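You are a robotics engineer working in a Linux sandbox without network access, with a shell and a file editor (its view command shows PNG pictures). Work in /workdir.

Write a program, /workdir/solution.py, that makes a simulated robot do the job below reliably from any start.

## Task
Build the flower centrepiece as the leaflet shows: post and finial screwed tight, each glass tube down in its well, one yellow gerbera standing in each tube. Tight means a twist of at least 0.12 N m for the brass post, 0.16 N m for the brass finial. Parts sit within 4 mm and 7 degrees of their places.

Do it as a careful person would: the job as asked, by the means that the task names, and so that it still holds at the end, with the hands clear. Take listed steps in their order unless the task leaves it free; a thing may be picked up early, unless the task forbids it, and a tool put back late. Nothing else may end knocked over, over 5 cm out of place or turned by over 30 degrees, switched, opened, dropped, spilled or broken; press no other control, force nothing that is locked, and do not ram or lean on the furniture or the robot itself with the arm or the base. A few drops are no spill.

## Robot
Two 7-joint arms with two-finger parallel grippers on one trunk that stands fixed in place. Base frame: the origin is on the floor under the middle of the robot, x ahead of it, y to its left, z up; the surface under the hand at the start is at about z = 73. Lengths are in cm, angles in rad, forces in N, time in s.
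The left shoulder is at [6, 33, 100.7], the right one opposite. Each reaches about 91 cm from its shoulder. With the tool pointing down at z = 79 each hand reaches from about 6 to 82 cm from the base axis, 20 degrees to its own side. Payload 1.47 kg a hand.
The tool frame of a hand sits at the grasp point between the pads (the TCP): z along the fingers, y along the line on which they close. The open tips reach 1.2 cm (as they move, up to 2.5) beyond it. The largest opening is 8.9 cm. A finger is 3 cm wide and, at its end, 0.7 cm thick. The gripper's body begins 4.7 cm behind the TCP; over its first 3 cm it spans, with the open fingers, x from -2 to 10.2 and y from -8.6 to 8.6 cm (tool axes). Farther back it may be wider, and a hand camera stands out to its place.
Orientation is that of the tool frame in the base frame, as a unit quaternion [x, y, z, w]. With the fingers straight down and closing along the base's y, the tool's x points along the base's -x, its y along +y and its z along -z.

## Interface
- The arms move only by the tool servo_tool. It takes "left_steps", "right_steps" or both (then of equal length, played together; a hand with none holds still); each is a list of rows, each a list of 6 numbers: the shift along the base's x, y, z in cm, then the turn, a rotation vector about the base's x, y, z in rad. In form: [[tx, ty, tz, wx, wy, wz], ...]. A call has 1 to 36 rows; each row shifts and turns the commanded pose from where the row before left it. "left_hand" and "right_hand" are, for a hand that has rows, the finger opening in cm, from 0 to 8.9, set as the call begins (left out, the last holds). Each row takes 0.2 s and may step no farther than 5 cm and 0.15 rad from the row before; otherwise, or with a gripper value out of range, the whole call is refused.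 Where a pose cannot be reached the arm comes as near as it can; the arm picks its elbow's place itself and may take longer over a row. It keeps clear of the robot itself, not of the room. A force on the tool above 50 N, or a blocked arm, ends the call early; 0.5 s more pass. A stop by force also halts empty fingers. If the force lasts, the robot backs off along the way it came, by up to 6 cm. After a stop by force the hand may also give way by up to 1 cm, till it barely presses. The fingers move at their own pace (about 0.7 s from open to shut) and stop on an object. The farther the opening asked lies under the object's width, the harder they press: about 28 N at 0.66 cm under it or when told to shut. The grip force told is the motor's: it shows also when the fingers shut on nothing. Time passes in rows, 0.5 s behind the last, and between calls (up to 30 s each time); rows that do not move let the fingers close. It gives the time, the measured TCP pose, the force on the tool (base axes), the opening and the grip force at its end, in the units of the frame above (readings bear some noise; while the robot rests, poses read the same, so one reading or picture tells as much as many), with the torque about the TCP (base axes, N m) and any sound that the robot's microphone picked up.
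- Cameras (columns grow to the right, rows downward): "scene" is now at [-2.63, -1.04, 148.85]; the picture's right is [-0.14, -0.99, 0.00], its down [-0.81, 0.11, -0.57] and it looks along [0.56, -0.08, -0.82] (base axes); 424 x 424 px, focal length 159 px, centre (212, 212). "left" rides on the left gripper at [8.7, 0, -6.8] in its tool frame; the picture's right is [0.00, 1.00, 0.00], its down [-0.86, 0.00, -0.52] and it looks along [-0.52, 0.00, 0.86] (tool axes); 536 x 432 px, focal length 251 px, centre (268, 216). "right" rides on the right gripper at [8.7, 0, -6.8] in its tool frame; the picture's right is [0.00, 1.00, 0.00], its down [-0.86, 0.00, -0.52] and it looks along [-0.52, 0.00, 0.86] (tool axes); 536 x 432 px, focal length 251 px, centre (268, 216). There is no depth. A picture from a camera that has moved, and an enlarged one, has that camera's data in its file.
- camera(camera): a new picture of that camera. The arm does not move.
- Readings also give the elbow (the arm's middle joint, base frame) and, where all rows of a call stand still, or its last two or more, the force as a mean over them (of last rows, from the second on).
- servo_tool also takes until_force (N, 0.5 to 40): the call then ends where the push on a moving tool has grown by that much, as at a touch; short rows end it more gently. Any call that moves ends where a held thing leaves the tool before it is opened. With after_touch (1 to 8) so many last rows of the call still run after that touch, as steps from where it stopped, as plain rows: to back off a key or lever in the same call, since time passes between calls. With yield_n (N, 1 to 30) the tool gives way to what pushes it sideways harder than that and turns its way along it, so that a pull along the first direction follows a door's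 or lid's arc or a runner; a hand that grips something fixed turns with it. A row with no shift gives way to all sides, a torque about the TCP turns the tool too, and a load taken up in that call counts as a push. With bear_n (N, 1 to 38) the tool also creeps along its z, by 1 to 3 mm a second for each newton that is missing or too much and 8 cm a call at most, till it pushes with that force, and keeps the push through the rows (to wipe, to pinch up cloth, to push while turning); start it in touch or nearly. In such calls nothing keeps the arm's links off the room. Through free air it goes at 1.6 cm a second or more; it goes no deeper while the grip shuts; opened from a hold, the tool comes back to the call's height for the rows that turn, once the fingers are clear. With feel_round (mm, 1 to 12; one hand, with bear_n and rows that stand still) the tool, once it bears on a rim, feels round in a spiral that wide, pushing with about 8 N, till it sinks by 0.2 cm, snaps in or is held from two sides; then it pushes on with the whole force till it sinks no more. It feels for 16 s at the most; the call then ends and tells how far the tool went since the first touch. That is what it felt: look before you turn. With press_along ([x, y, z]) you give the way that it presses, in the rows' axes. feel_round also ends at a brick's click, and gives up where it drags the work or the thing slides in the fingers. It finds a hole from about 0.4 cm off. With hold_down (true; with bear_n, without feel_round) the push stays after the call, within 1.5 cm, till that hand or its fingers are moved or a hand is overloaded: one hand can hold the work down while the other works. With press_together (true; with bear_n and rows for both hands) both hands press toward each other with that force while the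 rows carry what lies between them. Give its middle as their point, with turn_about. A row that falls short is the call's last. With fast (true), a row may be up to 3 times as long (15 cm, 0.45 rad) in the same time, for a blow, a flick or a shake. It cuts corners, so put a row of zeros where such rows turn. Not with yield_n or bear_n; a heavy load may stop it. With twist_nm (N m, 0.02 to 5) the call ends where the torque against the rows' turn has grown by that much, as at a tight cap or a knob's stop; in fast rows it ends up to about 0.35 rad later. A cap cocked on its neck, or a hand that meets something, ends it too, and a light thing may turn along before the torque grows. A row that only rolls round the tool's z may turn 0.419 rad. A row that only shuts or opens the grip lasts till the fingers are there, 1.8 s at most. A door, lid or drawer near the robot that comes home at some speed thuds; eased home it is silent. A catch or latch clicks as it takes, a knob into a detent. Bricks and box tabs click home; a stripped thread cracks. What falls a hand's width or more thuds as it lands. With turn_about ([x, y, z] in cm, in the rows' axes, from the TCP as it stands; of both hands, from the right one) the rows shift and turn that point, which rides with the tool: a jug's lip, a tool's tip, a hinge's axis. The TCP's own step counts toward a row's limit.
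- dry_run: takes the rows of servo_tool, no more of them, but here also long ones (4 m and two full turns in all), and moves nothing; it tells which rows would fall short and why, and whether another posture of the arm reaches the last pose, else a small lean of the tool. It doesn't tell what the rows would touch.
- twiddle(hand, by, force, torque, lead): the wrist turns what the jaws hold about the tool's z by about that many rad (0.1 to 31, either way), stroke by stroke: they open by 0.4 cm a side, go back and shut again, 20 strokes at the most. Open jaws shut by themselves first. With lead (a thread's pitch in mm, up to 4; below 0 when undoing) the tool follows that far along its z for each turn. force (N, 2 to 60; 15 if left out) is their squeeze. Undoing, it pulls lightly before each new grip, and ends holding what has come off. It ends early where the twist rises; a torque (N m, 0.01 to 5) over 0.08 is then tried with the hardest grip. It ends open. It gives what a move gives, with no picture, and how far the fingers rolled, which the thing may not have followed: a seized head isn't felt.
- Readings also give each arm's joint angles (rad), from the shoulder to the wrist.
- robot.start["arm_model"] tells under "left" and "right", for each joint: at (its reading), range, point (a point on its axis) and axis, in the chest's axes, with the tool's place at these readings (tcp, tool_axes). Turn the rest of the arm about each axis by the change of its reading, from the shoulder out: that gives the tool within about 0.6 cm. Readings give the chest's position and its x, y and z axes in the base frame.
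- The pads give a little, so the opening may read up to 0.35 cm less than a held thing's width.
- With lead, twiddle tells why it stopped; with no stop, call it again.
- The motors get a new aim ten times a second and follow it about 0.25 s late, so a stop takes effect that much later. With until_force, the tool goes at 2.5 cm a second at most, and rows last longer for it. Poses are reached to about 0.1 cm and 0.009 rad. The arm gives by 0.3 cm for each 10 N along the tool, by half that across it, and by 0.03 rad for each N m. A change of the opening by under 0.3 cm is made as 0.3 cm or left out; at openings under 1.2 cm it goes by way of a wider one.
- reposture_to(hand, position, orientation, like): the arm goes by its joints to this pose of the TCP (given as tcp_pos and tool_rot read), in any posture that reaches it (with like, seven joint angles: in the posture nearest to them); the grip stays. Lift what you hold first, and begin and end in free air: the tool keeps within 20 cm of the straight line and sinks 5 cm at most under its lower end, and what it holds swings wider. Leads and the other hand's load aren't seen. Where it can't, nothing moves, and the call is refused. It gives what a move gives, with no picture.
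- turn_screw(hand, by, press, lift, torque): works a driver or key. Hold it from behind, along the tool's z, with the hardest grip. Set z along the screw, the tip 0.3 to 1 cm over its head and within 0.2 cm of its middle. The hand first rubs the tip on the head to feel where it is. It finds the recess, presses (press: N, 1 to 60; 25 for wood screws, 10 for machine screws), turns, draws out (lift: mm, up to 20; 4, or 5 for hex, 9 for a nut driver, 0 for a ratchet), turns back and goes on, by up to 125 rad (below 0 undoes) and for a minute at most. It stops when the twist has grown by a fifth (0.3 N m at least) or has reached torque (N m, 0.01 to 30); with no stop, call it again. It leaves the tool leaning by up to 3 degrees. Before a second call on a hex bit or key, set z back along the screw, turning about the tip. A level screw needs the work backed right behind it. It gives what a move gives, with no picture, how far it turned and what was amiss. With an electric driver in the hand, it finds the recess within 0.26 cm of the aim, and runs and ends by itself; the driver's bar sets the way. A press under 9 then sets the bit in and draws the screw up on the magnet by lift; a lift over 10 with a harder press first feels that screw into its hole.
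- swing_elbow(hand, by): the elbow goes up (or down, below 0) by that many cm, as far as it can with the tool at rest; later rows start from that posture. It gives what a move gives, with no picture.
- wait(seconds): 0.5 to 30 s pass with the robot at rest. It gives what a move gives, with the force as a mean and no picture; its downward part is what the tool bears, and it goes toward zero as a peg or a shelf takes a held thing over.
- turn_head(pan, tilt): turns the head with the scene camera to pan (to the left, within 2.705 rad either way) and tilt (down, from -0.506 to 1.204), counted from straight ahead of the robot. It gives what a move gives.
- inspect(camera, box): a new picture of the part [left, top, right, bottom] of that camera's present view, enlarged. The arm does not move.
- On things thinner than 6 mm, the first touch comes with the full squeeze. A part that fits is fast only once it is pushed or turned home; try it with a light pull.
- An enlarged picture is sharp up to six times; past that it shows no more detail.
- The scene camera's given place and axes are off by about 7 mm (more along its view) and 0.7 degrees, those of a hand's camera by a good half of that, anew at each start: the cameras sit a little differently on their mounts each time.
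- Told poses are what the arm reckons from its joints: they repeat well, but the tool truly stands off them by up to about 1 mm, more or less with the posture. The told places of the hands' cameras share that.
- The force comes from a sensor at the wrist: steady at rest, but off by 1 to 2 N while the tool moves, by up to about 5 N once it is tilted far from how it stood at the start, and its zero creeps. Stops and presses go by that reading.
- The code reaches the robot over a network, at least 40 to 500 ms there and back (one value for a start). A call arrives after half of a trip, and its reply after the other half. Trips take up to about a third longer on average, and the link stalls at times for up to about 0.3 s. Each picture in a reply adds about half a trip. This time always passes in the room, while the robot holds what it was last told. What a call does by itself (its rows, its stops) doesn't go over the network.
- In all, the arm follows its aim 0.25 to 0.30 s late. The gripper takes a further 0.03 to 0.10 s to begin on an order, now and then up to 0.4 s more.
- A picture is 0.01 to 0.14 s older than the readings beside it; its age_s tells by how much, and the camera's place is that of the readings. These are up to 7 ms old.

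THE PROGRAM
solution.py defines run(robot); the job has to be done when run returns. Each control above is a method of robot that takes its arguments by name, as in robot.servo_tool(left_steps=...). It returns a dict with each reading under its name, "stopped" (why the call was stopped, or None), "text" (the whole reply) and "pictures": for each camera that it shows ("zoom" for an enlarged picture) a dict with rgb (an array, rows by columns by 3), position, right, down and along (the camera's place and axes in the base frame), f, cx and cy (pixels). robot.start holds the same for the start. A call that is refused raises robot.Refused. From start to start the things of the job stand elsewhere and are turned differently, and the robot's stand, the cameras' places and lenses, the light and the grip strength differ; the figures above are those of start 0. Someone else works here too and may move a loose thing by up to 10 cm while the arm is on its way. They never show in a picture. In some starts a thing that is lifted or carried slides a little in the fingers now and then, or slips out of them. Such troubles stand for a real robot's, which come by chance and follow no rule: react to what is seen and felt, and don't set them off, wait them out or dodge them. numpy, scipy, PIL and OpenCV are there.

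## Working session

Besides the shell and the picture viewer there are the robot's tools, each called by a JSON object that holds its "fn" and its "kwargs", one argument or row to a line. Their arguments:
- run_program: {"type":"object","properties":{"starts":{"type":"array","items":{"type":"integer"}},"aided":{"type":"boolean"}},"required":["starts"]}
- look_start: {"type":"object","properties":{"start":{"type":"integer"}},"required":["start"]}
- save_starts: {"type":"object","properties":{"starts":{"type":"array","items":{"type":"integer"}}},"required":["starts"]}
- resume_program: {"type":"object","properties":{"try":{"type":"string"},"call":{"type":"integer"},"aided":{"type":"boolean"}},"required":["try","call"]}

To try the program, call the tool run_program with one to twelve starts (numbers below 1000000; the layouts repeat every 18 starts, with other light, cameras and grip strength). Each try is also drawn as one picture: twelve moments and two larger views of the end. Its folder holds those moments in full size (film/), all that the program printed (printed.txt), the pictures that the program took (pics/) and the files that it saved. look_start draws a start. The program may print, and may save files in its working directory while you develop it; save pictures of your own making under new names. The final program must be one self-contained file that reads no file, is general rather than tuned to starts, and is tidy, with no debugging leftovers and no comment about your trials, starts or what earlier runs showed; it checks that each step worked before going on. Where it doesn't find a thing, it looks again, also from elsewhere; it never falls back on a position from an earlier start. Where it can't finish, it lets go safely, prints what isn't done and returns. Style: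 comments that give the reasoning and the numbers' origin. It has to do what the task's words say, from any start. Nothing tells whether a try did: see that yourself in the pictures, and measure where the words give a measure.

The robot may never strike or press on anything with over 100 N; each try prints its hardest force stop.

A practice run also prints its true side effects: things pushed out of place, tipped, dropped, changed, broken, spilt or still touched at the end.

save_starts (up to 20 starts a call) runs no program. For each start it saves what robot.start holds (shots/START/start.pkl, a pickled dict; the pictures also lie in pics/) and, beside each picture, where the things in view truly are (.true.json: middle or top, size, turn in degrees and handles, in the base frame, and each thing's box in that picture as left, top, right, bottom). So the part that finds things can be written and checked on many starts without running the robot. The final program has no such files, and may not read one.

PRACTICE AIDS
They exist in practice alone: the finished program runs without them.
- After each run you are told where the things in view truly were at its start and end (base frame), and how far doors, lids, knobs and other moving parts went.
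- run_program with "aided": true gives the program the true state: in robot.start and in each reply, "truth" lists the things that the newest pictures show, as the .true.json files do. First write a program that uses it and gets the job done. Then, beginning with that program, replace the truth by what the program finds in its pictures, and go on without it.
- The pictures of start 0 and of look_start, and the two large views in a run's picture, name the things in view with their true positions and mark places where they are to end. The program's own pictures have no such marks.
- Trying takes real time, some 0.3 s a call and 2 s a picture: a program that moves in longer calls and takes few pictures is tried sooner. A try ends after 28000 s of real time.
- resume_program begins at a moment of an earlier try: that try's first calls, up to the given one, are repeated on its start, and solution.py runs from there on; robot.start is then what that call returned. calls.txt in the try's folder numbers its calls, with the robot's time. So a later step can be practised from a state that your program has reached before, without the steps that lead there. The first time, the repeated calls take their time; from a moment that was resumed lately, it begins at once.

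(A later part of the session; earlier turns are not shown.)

View /workdir/view/a.png

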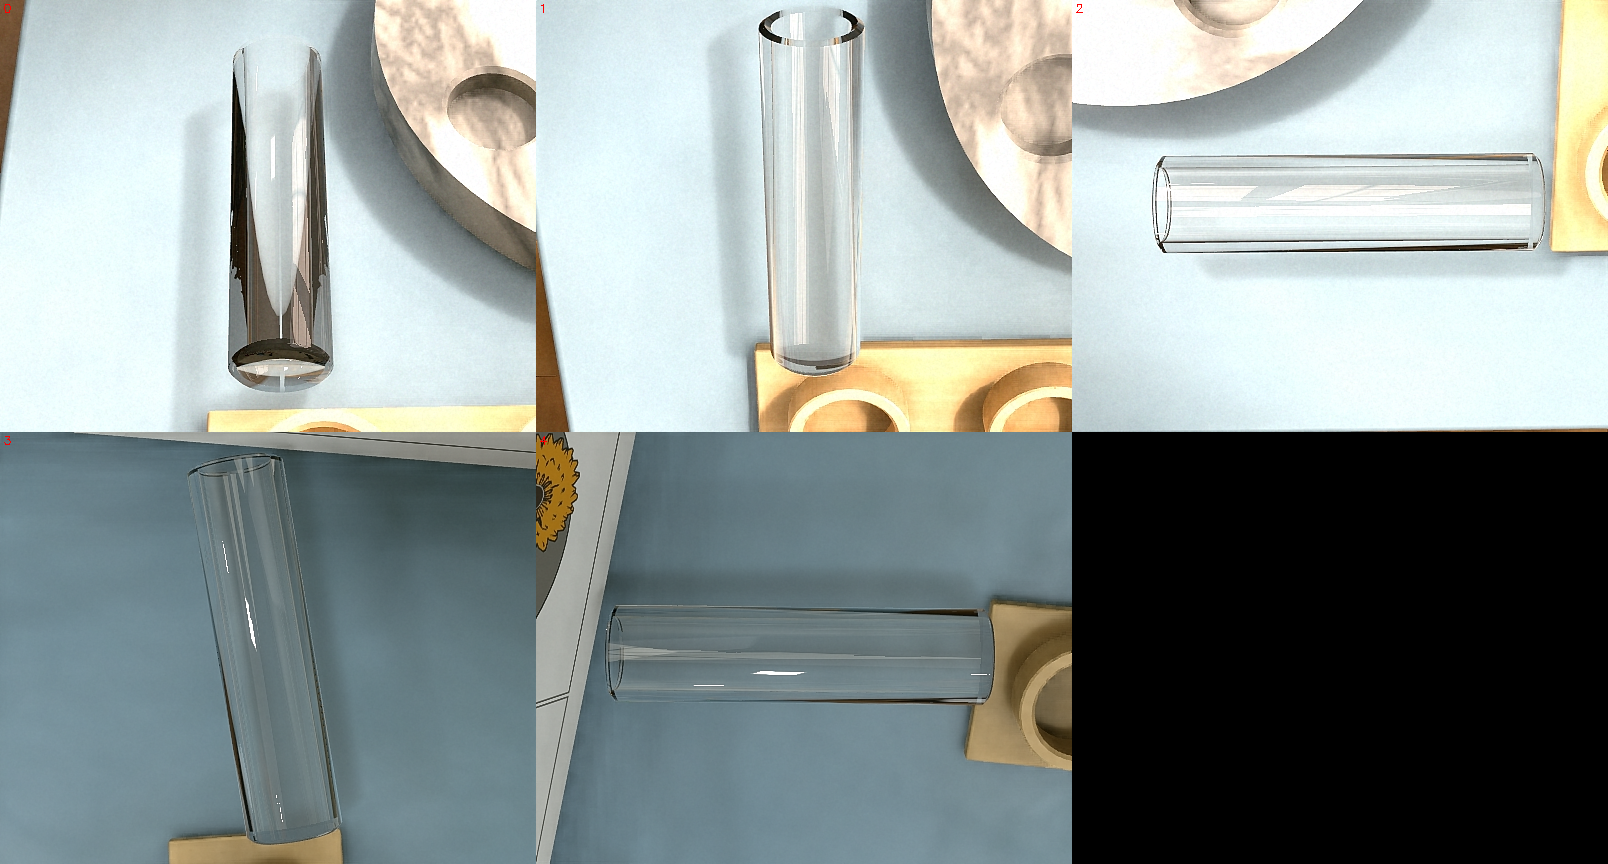

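```bash
cd /workdir; ls; wc -l src/*; cat src/p0_head.py src/p1_arm.py
```

```text
__pycache__
build.py
c0.npy
cal
devlib.py
dump.py
kin.py
main.py
meas.py
mont.py
off.py
pics
rect.py
runs
shots
showshots.py
solution.py
src
start0
sv.py
t1.py
t2.py
t3.py
t4.py
t5.py
t6.py
view
  124 src/p0_head.py
  147 src/p1_arm.py
  172 src/p2_view.py
   97 src/p3_fit.py
  144 src/p4_things.py
  185 src/p5_find.py
  869 total
"""Build the flower centrepiece: post, holder, finial, five tubes, five flowers.

Lengths are in cm and angles in degrees unless a name says otherwise.  A pose
of a hand is [x, y, z, yaw, lean]: yaw is the heading of the side that carries
the camera, and lean tips the fingers from straight down toward that side.
The closing line is thus always level, which suits upright and lying parts.
"""
import itertools

import cv2
import numpy as np
from scipy import ndimage
from scipy.optimize import least_squares
from scipy.spatial.transform import Rotation

# The parts' sizes, measured in enlarged pictures and by touch.
TABLE = 73.0
FOOT_R, FOOT_TOP, FOOT_STUD_TOP = 8.5, TABLE + 1.8, TABLE + 3.1
WELL_CIRCLE, WELL_R, WELL_BOTTOM = 6.0, 1.37, TABLE + 1.0
POST_R, POST_BODY, POST_LENGTH, STUD_R = 1.1, 5.5, 8.1, 0.3
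POST_TOP = FOOT_TOP + POST_BODY
HUB_R, HUB_HEIGHT, RING_IN, RING_OUT, RING_HEIGHT = 1.5, 1.6, 1.38, 1.8, 0.85
HUB_TOP = POST_TOP + HUB_HEIGHT
FINIAL_OUTLINE = ((1.0, 0.0), (1.0, 1.1), (1.48, 1.4), (1.48, 2.3), (1.0, 2.8))  # radius, height
FINIAL_R, FINIAL_HEIGHT = 1.5, 2.8
TUBE_R, TUBE_BORE_R, TUBE_LENGTH = 1.3, 1.1, 10.0
TUBE_TOP = WELL_BOTTOM + TUBE_LENGTH
STEM_R, STEM_LENGTH, HEAD_R, HEAD_AT, FLOWER_LENGTH = 0.35, 14.6, 3.0, 15.6, 16.4

# The robot, from its description.
OPEN = 8.9
CAMERA_AT = np.array([8.66, 0.0, -6.775])
CAMERA_AXES = np.array([[0.0, 1.0, 0.0], [-0.856, 0.0, -0.517], [-0.517, 0.0, 0.856]])
CAMERA_TILT = 31.1  # at this lean the hand's camera looks straight down
ROW_TURN = 7.5  # a row may turn by 0.15 rad = 8.6 degrees
MAX_ROWS = 36

UP = np.array([0.0, 0.0, 1.0])


class Setback(Exception):
    """A step did not work out; looking again and trying anew may mend it."""


def heading(angle):
    angle = np.radians(angle)
    return np.stack([np.cos(angle), np.sin(angle), np.zeros_like(angle)], -1)


def bearing(vector):
    return float(np.degrees(np.arctan2(vector[1], vector[0])))


def wrap(angle, period=360.0):
    return (angle + period / 2) % period - period / 2


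def unit(vector):
    return vector / np.linalg.norm(vector, axis=-1, keepdims=True)


def at_height(point, z):
    return np.array([point[0], point[1], z])


def apart(a, b):
    """Distance in the plan view."""
    return float(np.hypot(a[0] - b[0], a[1] - b[1]))


def pose_at(point, yaw, lean=0.0):
    return np.array([*point, yaw, lean], float)


def shifted(pose, shift):
    return pose + np.r_[shift, 0.0, 0.0]


def tool_axes(yaw, lean):
    """The tool's x, y and z axes as columns."""
    cy, sy = np.cos(np.radians(yaw)), np.sin(np.radians(yaw))
    cl, sl = np.cos(np.radians(lean)), np.sin(np.radians(lean))
    return np.array([[cl * cy, sy, sl * cy], [cl * sy, -cy, sl * sy], [sl, 0.0, -cl]])


def fingers(pose):
    """The direction in which the fingers point."""
    return tool_axes(*pose[3:])[:, 2]


def between(start, end, step, turn=ROW_TURN):
    """Poses from just after start to end, at most step and turn apart."""
    change = end - start
    count = max(np.linalg.norm(change[:3]) / step, np.hypot(*change[3:]) / turn, 1.0)
    return list(np.linspace(start, end, int(np.ceil(count)) + 1)[1:])


def tip_length(gap):
    """How far the finger tips reach past the TCP; they swing back as they open."""
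    return float(np.interp(gap, [0.0, 3.0, 4.5, 7.0, OPEN], [2.5, 2.47, 2.35, 1.85, 1.2]))


def hand_boxes(gap):
    """The hand as boxes [x0, x1, y0, y1, z0, z1] in the tool frame.

    The sizes come from pictures that one hand took of the other.  The first
    two boxes are the pads.
    """
    tip, half = tip_length(gap), gap / 2
    wide = float(np.interp(gap, [0.0, 4.5, OPEN], [5.4, 7.2, 8.6]))
    boxes = []
    for x, y0, y1, z0, z1 in ((1.6, half, half + 0.7, tip - 3.8, tip),
                              (1.2, half, half + 1.3, tip - 4.3, tip - 0.8),
                              (1.7, half, half + 2.4, tip - 6.0, tip - 3.8),
                              (1.9, half, (half + 2.4 + wide) / 2, -8.0, tip - 4.8),
                              (2.0, half, wide, -9.0, tip - 5.9)):
        boxes += [[-x, x, y0, y1, z0, z1], [-x, x, -y1, -y0, z0, z1]]
    boxes += [[-2.4, 2.4, -5.3, 5.3, -9.0, -4.7],  # body
              [-3.8, 3.8, -5.3, 5.3, -20.0, -9.0],  # body and flange
              [-5.8, -3.0, -1.8, 1.8, -12.3, -8.0],  # plug
              [7.6, 10.7, -1.4, 1.4, -10.0, -6.5],  # camera
              [3.0, 9.0, -1.0, 1.0, -13.3, -8.5]]  # its stalk
    return np.array(boxes)


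class Chain:
    """An arm's kinematics, to foresee what the servo makes of a path."""

    def __init__(self, start, side):
        model = start["arm_model"][side]
        chest, origin = np.array(start["chest axes"]).T, np.array(start["chest position"])
        self.zero, self.limits = np.array(model["at"]), np.array(model["range"])
        self.points = np.array(model["point"]) @ chest.T + origin
        self.axes = unit(np.array(model["axis"]) @ chest.T)
        self.tcp = chest @ model["tcp"] + origin
        self.tool = chest @ np.array(model["tool_axes"]).T
        self.cross = np.cross(np.eye(3)[None], self.axes[:, None])

    def forward(self, joints):
        """TCP, tool axes, and a point on and the direction of each joint's axis."""
        turn = (joints - self.zero)[:, None, None]
        steps = np.eye(3) + np.sin(turn) * self.cross + (1 - np.cos(turn)) * (self.cross @ self.cross)
        rot, shift, points, axes = np.eye(3), np.zeros(3), [], []
        for step, point, axis in zip(steps, self.points, self.axes):
            points.append(rot @ point + shift)
            axes.append(rot @ axis)
            rot = rot @ step
            shift = points[-1] - rot @ point
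        return rot @ self.tcp + shift, rot @ self.tool, np.array(points), np.array(axes)

    def follow(self, joints, poses):
        """The joints at each of these closely spaced poses, or None if one is out of reach.

        The servo takes the least joint motion, which damped least squares
        imitates.  Paths near a joint's limit or a stretched arm are turned
        down, since there the servo swings the elbow or falls short.
        """
        track = []
        for pose in poses:
            want, before = tool_axes(*pose[3:]), joints
            for _ in range(4):
                tcp, tool, points, axes = self.forward(joints)
                spin = want @ tool.T
                error = np.r_[(pose[:3] - tcp) / 100, (spin - spin.T)[[2, 0, 1], [1, 2, 0]] / 2]
                if np.abs(error).max() < 2e-3:
                    break
                jacobian = np.r_[np.cross(axes, tcp - points).T / 100, axes.T]
                joints = joints + jacobian.T @ np.linalg.solve(jacobian @ jacobian.T + 1e-4 * np.eye(6), error)
            else:
                return None
            room = np.minimum(joints - self.limits[:, 0], self.limits[:, 1] - joints)
            if room.min() < 0.12 or np.abs(joints - before).max() > 0.6:
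                return None
            track.append(joints)
        return track


class Arm:
    """One arm with its gripper and camera."""

    def __init__(self, robot, side):
        self.robot, self.side = robot, side
        self.chain = Chain(robot.start, side)
        self.note(robot.start)
        self.rebase()
        self.mount = np.zeros(6)  # the camera's true shift and turn on its mount
        self.white = np.ones(3, np.float32)  # its colour cast
        # The told camera place carries a small offset of its own against the told TCP.
        picture = robot.start["pictures"][side]
        self.offset = picture["position"] - (self.tcp + self.axes @ CAMERA_AT)
        self.picture_size = np.array(picture["rgb"].shape[1::-1])
        self.focal = picture["f"]

    def note(self, reply):
        self.tcp = np.array(reply[self.side + "_tcp_pos"])
        self.axes = Rotation.from_quat(reply[self.side + "_tool_rot"]).as_matrix()
        self.joints = np.array(reply[self.side + "_joint angles"])
        self.force = np.array(reply[self.side + "_force"])
        self.gap = reply[self.side + "_finger_gap"]
        return reply

    def rebase(self):
        """Take the measured pose as the commanded one, as the robot does after a stop."""
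        x, y, z = self.axes.T
        self.pose = pose_at(self.tcp, bearing(y) + 90, np.degrees(np.arctan2(x[2], -z[2])))
        self.aim_axes = self.axes

    def servo(self, rows, opening=None, **options):
        options[self.side + "_steps"] = [[float(value) for value in row] for row in rows]
        if opening is not None:
            options[self.side + "_hand"] = float(opening)
        return self.note(self.robot.servo_tool(**options))

    def move(self, goal, step=4.0, opening=None, **options):
        """Go straight to a pose.  Returns why the move was stopped, or None."""
        poses = between(self.pose, goal, step)
        for first in range(0, len(poses), MAX_ROWS):
            rows = []
            for pose in poses[first:first + MAX_ROWS]:
                axes = tool_axes(*pose[3:])
                rows.append([*(pose - self.pose)[:3], *Rotation.from_matrix(axes @ self.aim_axes.T).as_rotvec()])
                self.pose, self.aim_axes = pose, axes
            stopped = self.servo(rows, opening, **options)["stopped"]
            if stopped:
                self.rebase()
                return stopped
        return None

    def go(self, goal, **options):
        """A move that is meant to meet nothing."""
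        stopped = self.move(goal, **options)
        if stopped:
            raise Setback(f"the {self.side} hand was stopped: {stopped}")

    def rest(self, seconds=0.5):
        self.note(self.robot.wait(seconds=seconds))

    def settle(self):
        """Come to rest and trim away what is left between the aim and the measured pose."""
        for _ in range(3):
            self.rest()
            shift = self.pose[:3] - self.tcp
            turn = Rotation.from_matrix(self.aim_axes @ self.axes.T).as_rotvec()
            if np.linalg.norm(shift) > 2.0 or np.linalg.norm(turn) > 0.12:
                self.rebase()
                raise Setback(f"the {self.side} hand did not reach its pose")
            if np.linalg.norm(shift) < 0.04 and np.linalg.norm(turn) < 0.004:
                return
            self.servo([[*shift, *turn], [0] * 6])

    def grip(self, opening):
        self.servo([[0] * 6], opening)
        return self.gap

    def photo(self, target=None, radius=None):
        """A picture from the hand's camera: all of its view, or enlarged around a point."""
        self.rest()
        if target is None:
            return View(self.robot.camera(camera=self.side)["pictures"][self.side], self)
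        x, y, depth = CAMERA_AXES @ (self.axes.T @ (target - self.tcp) - CAMERA_AT) - self.mount[:3]
        size = self.picture_size
        half = size / 2 * np.clip(2 * self.focal * radius / max(depth, 1.0) / size[1], 1 / 6, 1.0)
        middle = np.clip(size / 2 + self.focal * np.array([x, y]) / max(depth, 1.0), half, size - half)
        box = [int(value) for value in np.r_[middle - half, middle + half]]
        return View(self.robot.inspect(camera=self.side, box=box)["pictures"]["zoom"], self)


def viewpoint(target, distance, yaw, lean=CAMERA_TILT):
    """The pose at which the hand's camera has the target in the middle of its picture."""
    return pose_at(target - tool_axes(yaw, lean) @ (CAMERA_AT + distance * CAMERA_AXES[2]), yaw, lean)
```

```bash
cd /workdir; cat src/p2_view.py src/p3_fit.py
```

```text
class View:
    """A picture with the place of the camera that took it."""

    def __init__(self, picture, arm):
        self.arm, self.gap = arm, arm.gap
        self.rgb = picture["rgb"]
        self.told_place = picture["position"] - arm.offset
        self.told_axes = unit(np.array([picture["right"], picture["down"], picture["along"]]))
        self.focal = picture["f"]
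        self.centre = np.array([picture["cx"], picture["cy"]]) - 0.5

    def camera(self, mount=None):
        """The camera's true place and axes (as rows)."""
        mount = self.arm.mount if mount is None else mount
        return (self.told_place + mount[:3] @ self.told_axes,
                Rotation.from_rotvec(mount[3:]).as_matrix() @ self.told_axes)

    def project(self, points, mount=None):
        place, axes = self.camera(mount)
        local = (points - place) @ axes.T
        return local[..., :2] / np.maximum(local[..., 2:], 0.5) * self.focal + self.centre

    def scale(self, point):
        """Pixels per cm at this point."""
        place, axes = self.camera()
        return self.focal / max((point - place) @ axes[2], 0.5)

    def smooth(self, blur=0.8):
        """The picture with the foot's marble as neutral, and NaN on the hand's own fingers."""
        image = cv2.GaussianBlur(self.rgb.astype(np.float32), (0, 0), blur) / self.arm.white
        hidden = np.zeros(image.shape[:2], np.uint8)
        to_base = CAMERA_AXES.T @ self.told_axes
        for box in hand_boxes(self.gap)[:-4]:
            corners = np.array(list(itertools.product(*(box.reshape(3, 2) + [-0.25, 0.25]))))
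            pixels = self.project((corners - CAMERA_AT) @ to_base + self.told_place)
            cv2.fillConvexPoly(hidden, cv2.convexHull(pixels.round().astype(np.int32)), 1)
        image[hidden > 0] = np.nan
        return image + 12.0  # the addend keeps the grain of dark parts quiet

    def tones(self):
        """Redness, yellowness and brightness, as logarithms: shade then changes only the last."""
        red, green, blue = np.moveaxis(np.log(self.smooth()), -1, 0)
        return np.dstack([red - green, green - blue, (red + green + blue) / 3])

    def read(self, image, points):
        """The image's values where it shows these points; NaN outside it."""
        return resample(image, self.project(np.asarray(points).reshape(1, -1, 3)))[0].reshape(
            np.shape(points)[:-1] + image.shape[2:])

    def lay(self, image, plan, z):
        """The image as it falls on a plan at height z; NaN outside it."""
        place, axes = self.camera()
        lens = np.array([[self.focal, 0, self.centre[0]], [0, self.focal, self.centre[1]], [0, 0, 1]])
        grid = np.array([[0, plan.cell, 0], [plan.cell, 0, 0], plan.point((0, 0), z) - place]).T
        return cv2.warpPerspective(image, lens @ axes @ grid, plan.x.shape[::-1], borderValue=(np.nan,) * 4,
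                                   flags=cv2.INTER_LINEAR | cv2.WARP_INVERSE_MAP)

    def steepness(self, x, y, z):
        """The cosine of the angle between the vertical and the ray to a point."""
        place = self.camera()[0]
        return (place[2] - z) / np.sqrt((place[0] - x) ** 2 + (place[1] - y) ** 2 + (place[2] - z) ** 2)

    def shows(self, point):
        """Whether a point is in the picture and not behind the fingers."""
        return bool(np.isfinite(self.read(self.smooth(), point)).all())


def resample(image, pixels):
    return cv2.remap(image, pixels.astype(np.float32), None, cv2.INTER_LINEAR, borderValue=(np.nan,) * 4)


# Redness and yellowness with the marble as neutral: brass (0.2, 1.0), petals (0.3, 1.5),
# wood (0.2, 0.3) to (0.35, 0.55), stems (-0.25, 0.4).
def is_gold(tones):
    return (tones[..., 1] - tones[..., 0] > 0.45) & (tones[..., 0] > -0.03)


def is_green(tones):
    return (tones[..., 0] < -0.12) & (tones[..., 1] > 0.14)


class Plan:
    """A grid over a level rectangle, on which pictures are laid to compare them."""

    def __init__(self, low, high, cell):
        self.cell = cell
        self.x, self.y = np.meshgrid(np.arange(low[0], high[0], cell), np.arange(low[1], high[1], cell), indexing="ij")

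    def index(self, points):
        """The cells under these points, as an index into a map."""
        cells = np.round((np.asarray(points)[..., :2] - [self.x[0, 0], self.y[0, 0]]) / self.cell).astype(int)
        return tuple(np.moveaxis(np.clip(cells, 0, np.array(self.x.shape) - 1), -1, 0))

    def offsets(self, radius):
        """The x and y of a square kernel's cells."""
        span = np.arange(-int(radius / self.cell) - 1, int(radius / self.cell) + 2) * self.cell
        return np.meshgrid(span, span, indexing="ij")

    def moved(self, field, shift):
        """A map that holds at each cell the field's value at that cell plus the shift."""
        matrix = np.float32([[1, 0, -shift[1] / self.cell], [0, 1, -shift[0] / self.cell]])
        return cv2.warpAffine(field, matrix, field.shape[::-1])

    def peaks(self, score, least, spacing):
        """The cells of the score's peaks, best first."""
        score, cells = np.nan_to_num(score), []
        while score.max() > least and len(cells) < 12:
            cell = np.unravel_index(score.argmax(), score.shape)
            cells.append(cell)
            score = np.where(np.hypot(self.x - self.x[cell], self.y - self.y[cell]) < spacing, 0, score)
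        return cells

    def point(self, cell, z):
        return np.array([self.x[cell], self.y[cell], z])


def directions(field, faint):
    """Level a field of edges or lines, and tell where it is seen.

    Each is a complex number of twice its normal's angle, so that it reads alike
    from either side.  Its size is brought near 1 once it is well above faint:
    a clear edge then counts no less than a glaring one.
    """
    seen = np.isfinite(field)
    field = np.where(seen, field, 0)
    return field / (np.abs(field) + faint), seen.astype(np.float32)


def edges(plan, view, z, faint):
    """The edges in the plane at height z; faint is a contrast per cm."""
    flat = view.lay(np.log(view.smooth()), plan, z)
    flat -= cv2.GaussianBlur(flat, (0, 0), 0.35 / plan.cell)  # takes out the soft slopes of shadows
    along_x, along_y = np.gradient(flat, plan.cell, axis=(0, 1))
    return directions(((along_x + 1j * along_y) ** 2).mean(-1), faint ** 2)


def dark_lines(plan, view, z):
    """The thin dark lines in the plane at height z, from the brightness's curvature."""
    flat = cv2.GaussianBlur(view.lay(np.log(view.smooth(0.6)).mean(-1), plan, z), (0, 0), 0.08 / plan.cell)
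    along_x, along_y = np.gradient(flat, plan.cell)
    (xx, xy), yy = np.gradient(along_x, plan.cell), np.gradient(along_y, plan.cell, axis=1)
    return directions((xx - yy + 2j * xy) * (xx + yy > 0), 1.5)


def correlate(image, kernel):
    return cv2.filter2D(image.astype(np.float32), -1, kernel.astype(np.float32), borderType=cv2.BORDER_CONSTANT)


def ring_votes(plan, field, seen, radius, width):
    """Per cell: how well edges run round it at this radius, and how much of that ring is seen."""
    x, y = plan.offsets(radius + 2 * width)
    ring = np.exp(-0.5 * ((np.hypot(x, y) - radius) / width) ** 2)
    ring /= ring.sum()
    angle = 2 * np.arctan2(y, x)
    return correlate(field.real, ring * np.cos(angle)) + correlate(field.imag, ring * np.sin(angle)), correlate(seen, ring)


def five_fold(plan, score):
    """The best mean of a score over five places on the wells' circle, and the angle that gives it."""
    angles = np.arange(0.0, 72.0, 2.0)
    best, angle = np.full(score.shape, -1.0), np.zeros(score.shape)
    for turn in angles:
        mean = sum(plan.moved(score, shift) for shift in five_places(np.zeros(3), turn)) / 5
        angle[mean > best] = turn
        best = np.maximum(best, mean)
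    return best, angle


def five_places(centre, angle):
    return centre + WELL_CIRCLE * heading(angle + 72.0 * np.arange(5))


# What sets a thing off from its surroundings, as weights on red, green and blue.
DARKER = np.array([-1.0, -1.0, -1.0]) / 3
WARMER = np.array([1.0, 0.3, -1.0])
YELLOWER = np.array([0.5, 0.5, -1.0])
GREENER = np.array([-0.5, 1.0, -0.5])


def circle(centre, radius, axis=UP, count=60):
    across = unit(np.cross(axis, UP if abs(axis[2]) < 0.9 else heading(0.0)))
    angle = np.linspace(0, 2 * np.pi, count, endpoint=False)[:, None]
    return centre + radius * (np.cos(angle) * across + np.sin(angle) * np.cross(axis, across))


def turned(base, axis, outline):
    """Points on a turned body, from its outline of (radius, height) pairs."""
    return np.concatenate([circle(base + height * axis, radius, axis, 36) for radius, height in outline])


class Trace:
    """Where one picture shows the edge of one convex body, near its expected outline."""

    COUNT = 48

    def __init__(self, view, smooth, body, cue, reach):
        corners = view.project(body)
        hull = cv2.convexHull(corners.astype(np.float32), returnPoints=False)[:, 0]
        sides = corners[np.roll(hull, -1)] - corners[hull]
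        lengths = np.linalg.norm(sides, axis=1)
        ends = np.cumsum(lengths)
        along = (np.arange(self.COUNT) + 0.5) / self.COUNT * ends[-1]
        side = np.searchsorted(ends, along)
        self.view, self.first, self.second = view, hull[side], np.roll(hull, -1)[side]
        self.blend = (1 - (ends[side] - along) / lengths[side])[:, None]
        self.normal = unit(sides[side])[:, ::-1] * [1, -1]
        self.scale = view.scale(body.mean(0))
        expected = self.outline(body)
        self.normal *= np.sign(((expected - expected.mean(0)) * self.normal).sum())

        # Read the colours along each normal, in half pixels from inside to outside.
        count = int(2 * max(reach * self.scale, 2.0))
        steps = np.arange(-count - 2, count + 3) / 2
        pixels = expected[:, None] + steps[None, :, None] * self.normal[:, None]
        colours = resample(smooth, pixels)
        self.visible = np.isfinite(colours).all((1, 2))
        colours = np.nan_to_num(colours, nan=1.0)
        drop = (colours[:, :-4] - colours[:, 4:]) / colours.mean(1, keepdims=True)
        strength = np.sqrt((drop ** 2).mean(-1)) if cue is None else drop @ cue
        steps = steps[2:-2]
        best = (strength * (1 - 0.4 * (steps / steps[-1]) ** 2)).argmax(1)
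        self.found = self.visible & (best > 0) & (best < len(steps) - 1) & (strength.max(1) > 0.025)
        best = np.clip(best, 1, len(steps) - 2)
        before, peak, after = (strength[np.arange(self.COUNT), best + k] for k in (-1, 0, 1))
        between_steps = np.clip((after - before) / np.maximum(4 * peak - 2 * before - 2 * after, 1e-6), -1, 1)
        self.edge = expected + (steps[best] + between_steps / 2)[:, None] * self.normal

    def outline(self, body, mount=None):
        return self.view.project(body[self.first] * (1 - self.blend) + body[self.second] * self.blend, mount)

    def misses(self, body, mount=None):
        """How far the body's outline lies outside each edge that was found, in pixels."""
        return ((self.outline(body, mount) - self.edge) * self.normal).sum(1)[self.found]


def fit(views, shape, guess, spread, reaches, calibrate=False):
    """Lay a shape's outlines on the edges in the pictures.

    shape turns the parameters into a list of (convex body, cue).  spread is how
    far each may stray from its guess, and reaches are the shrinking distances
    in which edges are sought.  To calibrate, the last six parameters are the
    camera's mount.  Returns the parameters and, per picture and body, the
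    share of the outline that has its edge where it should.
    """
    values = guess = np.array(guess, float)
    spread = np.array(spread, float)
    smooths = [view.smooth() for view in views]

    def trace(reach):
        if calibrate:
            views[0].arm.mount = values[-6:].copy()
        return [[Trace(view, smooth, body, cue, reach) for body, cue in shape(values)]
                for view, smooth in zip(views, smooths)]

    def misses(trial, traces, tolerance):
        bodies, mount = shape(trial), trial[-6:] if calibrate else None
        parts = [one.misses(body, mount) / max(tolerance * one.scale, 0.6)
                 for row in traces for one, (body, _) in zip(row, bodies)]
        # Stray edges weigh in by their logarithm only; the pull toward the guess stays a square.
        edges = np.concatenate(parts)
        return np.r_[np.sign(edges) * np.sqrt(np.log1p(edges ** 2)), (trial - guess) / spread]

    for reach in reaches:
        values = least_squares(misses, values, x_scale=spread, args=(trace(reach), reach / 5), max_nfev=12).x
    shares = [[(np.abs(one.misses(body)) < max(0.08 * one.scale, 1.0)).sum() / max(one.visible.sum(), one.COUNT / 2)
               for one, (body, _) in zip(row, shape(values))] for row in trace(0.3)]
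    return values, np.array(shares)
```

```bash
cd /workdir; cat src/p4_things.py src/p5_find.py
```

```text
class Turned:
    """A part that is round about an axis, which runs from its base to its top."""

    def __init__(self, base, axis=UP):
        self.base, self.axis = np.array(base, float), unit(np.array(axis, float))

    def at(self, height):
        return self.base + height * self.axis

    @property
    def middle(self):
        return self.at(self.length / 2)

    @property
    def upright(self):
        return self.axis[2] > 0.97

    def bodies(self):
        return [turned(self.base, self.axis, outline) for outline in self.outlines]

    def shape(self):
        return [(body, YELLOWER) for body in self.bodies()]

    def surface(self):
        """Points all over the part, for keeping clear of it."""
        rings = []
        for outline in self.outlines:
            radii, heights = np.array(outline).T
            for height in np.linspace(heights[0], heights[-1], int(np.ptp(heights) / 0.8) + 2):
                radius = np.interp(height, heights, radii)
                rings.append(circle(self.at(height), radius, self.axis, int(radius * 8) + 2))
        return np.concatenate(rings)

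    def freedom(self):
        """How far a fit may shift the part in x, y and z, swing it and tilt it (rad)."""
        return [1.0, 1.0, 0.04, 0.002, 0.002] if abs(self.axis[2]) > 0.97 else [1.0, 1.0, 0.05, 0.3, 0.01]

    def varied(self, change):
        side = unit(np.cross(UP if abs(self.axis[2]) < 0.9 else heading(0.0), self.axis))
        axis = unit(self.axis + change[3] * side + change[4] * np.cross(self.axis, side))
        return type(self)(self.middle + change[:3] - axis * self.length / 2, axis)


class Post(Turned):
    name, length, radius = "post", POST_LENGTH, POST_R
    outlines = (((POST_R, 0.0), (POST_R, POST_BODY)), ((STUD_R, POST_BODY), (STUD_R, POST_LENGTH)))


class Finial(Turned):
    name, length, radius = "finial", FINIAL_HEIGHT, FINIAL_R
    outlines = (FINIAL_OUTLINE,)


class Tube(Turned):
    name, length, radius = "tube", TUBE_LENGTH, TUBE_R
    outlines = (((TUBE_R, 0.0), (TUBE_R, TUBE_LENGTH)),)

    def shape(self):
        """From above a standing tube is a dark ring; a lying one shows faint sides."""
        if not self.upright:
            return [(self.bodies()[0], None)]
        return [(circle(self.at(TUBE_LENGTH), TUBE_R), DARKER), (circle(self.at(TUBE_LENGTH), TUBE_BORE_R), -DARKER)]

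    def freedom(self):
        return [1.0, 1.0, 0.4, 0.002, 0.002] if self.upright else super().freedom()


class Flower(Turned):
    name, length, radius = "flower", FLOWER_LENGTH, STEM_R
    outlines = (((STEM_R, 0.0), (STEM_R, STEM_LENGTH)),
                ((STEM_R, STEM_LENGTH), (1.2, HEAD_AT - 0.1), (HEAD_R, HEAD_AT), (HEAD_R, FLOWER_LENGTH)))

    def shape(self):
        """The stem, and its end once more: that short edge alone tells the place along it."""
        return [(self.bodies()[0], GREENER), (turned(self.base, self.axis, ((STEM_R, 0.0), (STEM_R, 1.0))), GREENER)]

    def freedom(self):
        return [1.0, 1.0, 0.5, 0.2, 0.1]


class FiveFold:
    """A part with five places round its middle, the first of them at the given angle."""

    upright, axis = True, UP

    def __init__(self, base, angle):
        self.base = self.middle = np.array(base, float)
        self.angle = float(angle)

    def places(self, z):
        return five_places(at_height(self.base, z), self.angle)

    def freedom(self):
        return [1.0, 1.0, 0.03, 8.0]

    def varied(self, change):
        return type(self)(self.base + change[:3], self.angle + change[3])


class Holder(FiveFold):
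    name, radius = "holder", HUB_R

    def shape(self):
        rings = self.places(self.base[2] + RING_HEIGHT)
        return ([(turned(ring, -UP, ((RING_OUT, 0.0), (RING_OUT, RING_HEIGHT))), DARKER) for ring in rings]
                + [(circle(ring - RING_HEIGHT / 2 * UP, RING_IN - 0.1), -DARKER) for ring in rings[:0]])

    def surface(self):
        top = self.base + RING_HEIGHT * UP
        rings = self.places(top[2])
        return np.concatenate([circle(ring, RING_OUT, count=16) for ring in rings]
                              + [np.linspace(top, ring, 8) for ring in rings]
                              + [circle(self.base + HUB_HEIGHT * UP, HUB_R, count=12)])


class Foot(FiveFold):
    name = "foot"

    def shape(self):
        """The top's rim, the five wells under their chamfers, and the stud."""
        top = at_height(self.base, FOOT_TOP)
        return ([(circle(top, FOOT_R, count=120), WARMER)]
                + [(circle(well, WELL_R), None) for well in self.places(FOOT_TOP - 0.15)]
                + [(turned(top, UP, ((STUD_R, 0.0), (STUD_R, FOOT_STUD_TOP - FOOT_TOP))), YELLOWER)])

    def surface(self):
        top = at_height(self.base, FOOT_TOP)
        return np.concatenate([circle(top, radius, count=int(radius * 8)) for radius in np.arange(1.5, FOOT_R + 0.1)]
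                              + [[at_height(top, FOOT_STUD_TOP)]])


def refine(thing, views, reaches=(0.6, 0.3, 0.15), bodies=slice(None)):
    """The thing as these pictures show it, and the share of each of its outlines that they bear out."""
    spread = thing.freedom()
    change, shares = fit(views, lambda trial: thing.varied(trial).shape()[bodies], np.zeros(len(spread)), spread, reaches)
    return thing.varied(change), shares.mean(0)


def best_views(views, point, count=4):
    """Those of the pictures that show a point most nearly from above."""
    ranked = sorted(views, key=lambda view: -view.steepness(*point))
    return list(itertools.islice((view for view in ranked if view.shows(point)), count))


SEARCH_LOW, SEARCH_HIGH = (20.0, -75.0), (92.0, 50.0)  # the top that the hands can reach


def find_foot(views, ring_z=FOOT_TOP, ring_r=WELL_R):
    """The foot: a big round edge with five small ones inside, its wells or the holder's rings."""
    plan = Plan(SEARCH_LOW, SEARCH_HIGH, 0.2)
    rim = sum(np.array(ring_votes(plan, *edges(plan, view, FOOT_TOP, 0.3), FOOT_R, 0.15)) for view in views)
    small = sum(np.array(ring_votes(plan, *edges(plan, view, ring_z, 0.3), ring_r, 0.15)) for view in views)
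    five, angle = five_fold(plan, small[0] / (small[1] + 0.5))
    # The foot scores 0.35 to 0.6 here, and nothing else above 0.2.
    for cell in plan.peaks(np.minimum(rim[0] / (rim[1] + 0.5), 2 * five), 0.24, FOOT_R):
        return Foot(plan.point(cell, TABLE), angle[cell])
    return None


def find_holder(views, table):
    """The holder: five dark rings that are light inside."""
    plan = Plan(SEARCH_LOW, SEARCH_HIGH, 0.2)
    dark = seen = 0
    for view in views:
        flat = view.lay(view.tones()[..., 2].copy(), plan, TABLE + 0.5)
        weight = np.isfinite(flat) * np.clip(view.steepness(plan.x, plan.y, TABLE) - 0.7, 0, 1)
        dark, seen = dark + weight * np.nan_to_num(np.clip((table[2] - flat) / 0.9, 0, 1)), seen + weight
    dark = dark / (seen + 0.02)
    radius = np.hypot(*plan.offsets(RING_OUT))
    wall, inside = (radius > RING_IN) & (radius < RING_OUT), radius < 0.9
    five, angle = five_fold(plan, correlate(dark, wall / wall.sum() - inside / inside.sum()))
    score = np.minimum(five, cv2.blur(dark.astype(np.float32), (9, 9)))
    for cell in plan.peaks(score, 0.25, WELL_CIRCLE):
        holder = Holder(plan.point(cell, TABLE), angle[cell])
        holder, shares = refine(holder, best_views(views, holder.base))
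        if shares.mean() > 0.4:
            return holder
    return None


def find_standing_tubes(views):
    """Likely tubes with their scores, best first: dark rings that line up at the height of a rim."""
    plan = Plan(SEARCH_LOW, SEARCH_HIGH, 0.1)
    score = np.zeros(plan.x.shape)
    for z in (TABLE + TUBE_LENGTH, TABLE + TUBE_LENGTH + 0.5):  # on the table, or in the wooden stand
        total = weight = 0
        for view in views:
            votes, seen = ring_votes(plan, *dark_lines(plan, view, z), (TUBE_R + TUBE_BORE_R) / 2, 0.1)
            # A rim is dark only from above.  The root lets no single picture carry the vote.
            steep = np.clip((view.steepness(plan.x, plan.y, z) - 0.72) / 0.2, 0, 1)
            total, weight = total + steep * np.sqrt(np.maximum(votes * seen, 0)), weight + steep * seen
        score = np.maximum(score, (total / (weight + 0.35)) ** 2)
    return [(Tube(plan.point(cell, TABLE)), score[cell]) for cell in plan.peaks(score, 0.2, 2 * TUBE_R - 0.2)]


def find_lying_tubes(views, see_through):
    """Likely lying tubes, best first: two faint parallel edges on a top that shows through."""
    plan = Plan(SEARCH_LOW, SEARCH_HIGH, 0.15)
    field = weight = 0
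    for view in views:
        one, seen = edges(plan, view, TABLE + TUBE_R, 0.1)
        steep = np.clip(view.steepness(plan.x, plan.y, TABLE) - 0.7, 0, 1)
        field, weight = field + one * steep, weight + seen * steep
    field = field / (weight + 0.1)
    clear = see_through(plan)
    x, y = plan.offsets(TUBE_LENGTH / 2 + 0.5)
    score, angle = np.zeros(plan.x.shape), np.zeros(plan.x.shape)
    for turn in np.arange(0.0, 180.0, 6.0):
        cos, sin = heading(turn)[:2]
        along, across = x * cos + y * sin, y * cos - x * sin
        lengthwise = -(field * np.exp(-2j * np.radians(turn))).real
        quarters = [(np.abs(across - side) < 0.3) & (np.abs(along - end) < TUBE_LENGTH / 4)
                    for side in (-1.15, 1.15) for end in (-TUBE_LENGTH / 4, TUBE_LENGTH / 4)]
        inside = (np.abs(across) < 1.0) & (np.abs(along) < TUBE_LENGTH / 2 - 0.5)
        votes = np.array([correlate(lengthwise, quarter / quarter.sum()) for quarter in quarters])
        votes = (votes.min(0) + votes.mean(0)) / 2 * (votes.min(0) > 0.05) * correlate(clear, inside / inside.sum()) ** 3
        angle[votes > score] = turn
        score = np.maximum(score, votes)
    return [(Tube(plan.point(cell, TABLE + TUBE_R) - TUBE_LENGTH / 2 * heading(angle[cell]), heading(angle[cell])),
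             score[cell]) for cell in plan.peaks(score, 0.12, 4.0)]


class Volume:
    """The space over the table, with the colours that the survey's pictures give each voxel.

    A voxel that all pictures show as gold or green lies in a thing of that
    colour; one through which some picture shows the table is empty.
    """

    def __init__(self, views, table):
        self.plan = Plan(SEARCH_LOW, SEARCH_HIGH, 0.3)
        self.levels = np.arange(TABLE + 0.2, TABLE + 13.0, 0.4)
        counts = np.zeros((len(self.levels), *self.plan.x.shape, 4), np.float32)
        for view in views:
            tones = view.tones()
            bare = (np.linalg.norm(tones[..., :2] - table[:2], axis=-1) < 0.085) & (tones[..., 2] > table[2] - 0.9)
            masks = np.dstack([is_gold(tones), is_green(tones), bare, np.isfinite(tones[..., 0])]).astype(np.float32)
            for count, z in zip(counts, self.levels):
                count += np.nan_to_num(view.lay(masks, self.plan, z))
        gold, green, self.bare, self.seen = np.moveaxis(counts, -1, 0)
        self.gold = (gold > 0.7 * self.seen) & (self.seen > 1.5)
        self.green = (green > 0.55 * self.seen) & (self.seen > 1.5)

    def blobs(self, mask, highest, least):
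        """The points of each lump that begins below a height, if it has enough voxels."""
        labels, count = ndimage.label(ndimage.binary_dilation(mask), np.ones((3, 3, 3)))
        level, row, column = np.nonzero(mask)
        points = np.c_[self.plan.x[row, column], self.plan.y[row, column], self.levels[level]]
        lumps = (points[labels[mask] == label] for label in range(1, count + 1))
        return [lump for lump in lumps if len(lump) >= least and lump[:, 2].min() < highest]

    def see_through(self, plan):
        """Where, on a finer plan, nothing opaque lies on the table."""
        return (self.bare[0] > 0.15 * self.seen[0])[self.plan.index(np.dstack([plan.x, plan.y]))]

    def ground(self, things):
        """Maps of the bare table and of the height of all that is not one of these things."""
        plan = self.plan
        bare = self.bare[0] > 0.9
        heights = np.cumprod(self.bare < 0.9, axis=0).sum(0) * 0.4
        heights[heights > 12.5] = 27.0  # taller than the volume: as tall as a leaflet

        # The table reaches as far as its colour does.  What hides its far part is a leaflet,
        # which leans back by 36 degrees.
        body = ndimage.binary_opening(bare, np.ones((5, 5)))
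        labels, _ = ndimage.label(body)
        body = labels == np.bincount(labels[body]).argmax()
        across = body.sum(0) * plan.cell > 8.0
        near = np.percentile(np.where(body, plan.x, np.inf).min(0)[across], 20)
        on_table = (plan.x > near + 0.6) & ndimage.binary_erosion(across, iterations=3)[None]
        far = np.where(body, plan.x, -np.inf).max(0)
        heights = np.where(plan.x > far, np.minimum((plan.x - far) * 1.4, 27.0), heights) * on_table
        for thing in things:
            footprint = np.ones(plan.x.shape, bool)
            points = thing.surface()
            footprint[plan.index(points[points[:, 2] < TABLE + 2.2])] = False
            heights[ndimage.distance_transform_edt(footprint) * plan.cell < 1.0] = 0.0
        return bare & on_table, ndimage.grey_opening(heights, (3, 3))


def principal(points):
    """The middle of a lump, its long direction, and its extent along that."""
    centre = points.mean(0)
    direction = np.linalg.svd(points - centre, full_matrices=False)[2][0]
    along = (points - centre) @ direction
    return centre + direction * (along.max() + along.min()) / 2, direction, float(np.ptp(along))


def gold_share(views, points):
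    return float(np.mean([is_gold(view.read(view.tones(), points)).mean() for view in views]))


def find_flowers(views, volume):
    """The lying flowers: long green lumps with petals at one end."""
    flowers = []
    for lump in volume.blobs(volume.green & (volume.levels < TABLE + 7)[:, None, None], TABLE + 5, 30):
        centre, direction, length = principal(lump)
        if not 8.0 < length < 19.0:
            continue
        near = best_views(views, centre)
        both = [Flower(centre - way * length / 2, way) for way in (direction, -direction)]
        petals = [gold_share(near, np.linspace(one.at(HEAD_AT - 0.8), one.at(HEAD_AT + 1.2), 8)) for one in both]
        flower, shares = refine(both[int(np.argmax(petals))], near)
        if max(petals) > 0.2 and shares[0] > 0.4:
            flowers.append(flower)
    return flowers


def find_brass(views, volume, flowers, foot):
    """The loose post and finial, each as the gold lump and attitude that fits it best."""
    best = {}
    for lump in volume.blobs(volume.gold, TABLE + 3.5, 60):
        centre, direction, length = principal(lump * [1, 1, 0])
        if length > 10.0 or apart(centre, foot.base) < 1.0 or any(apart(centre, one.at(HEAD_AT)) < 1.5 for one in flowers):
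            continue
        floor = FOOT_TOP if apart(centre, foot.base) < FOOT_R else TABLE
        spot = at_height(lump.mean(0), floor)
        if length > 4.2:
            guesses = [Post(spot + POST_R * UP - way * POST_BODY / 2, way) for way in (direction, -direction)]
        else:
            guesses = [Post(spot), Finial(spot)]
        near = best_views(views, spot)
        for guess in guesses:
            thing, shares = refine(guess, near)
            if shares.mean() > best.get(thing.name, (0.45, None))[0]:
                best[thing.name] = (shares.mean(), thing)
    return {name: thing for name, (_, thing) in best.items()}
```

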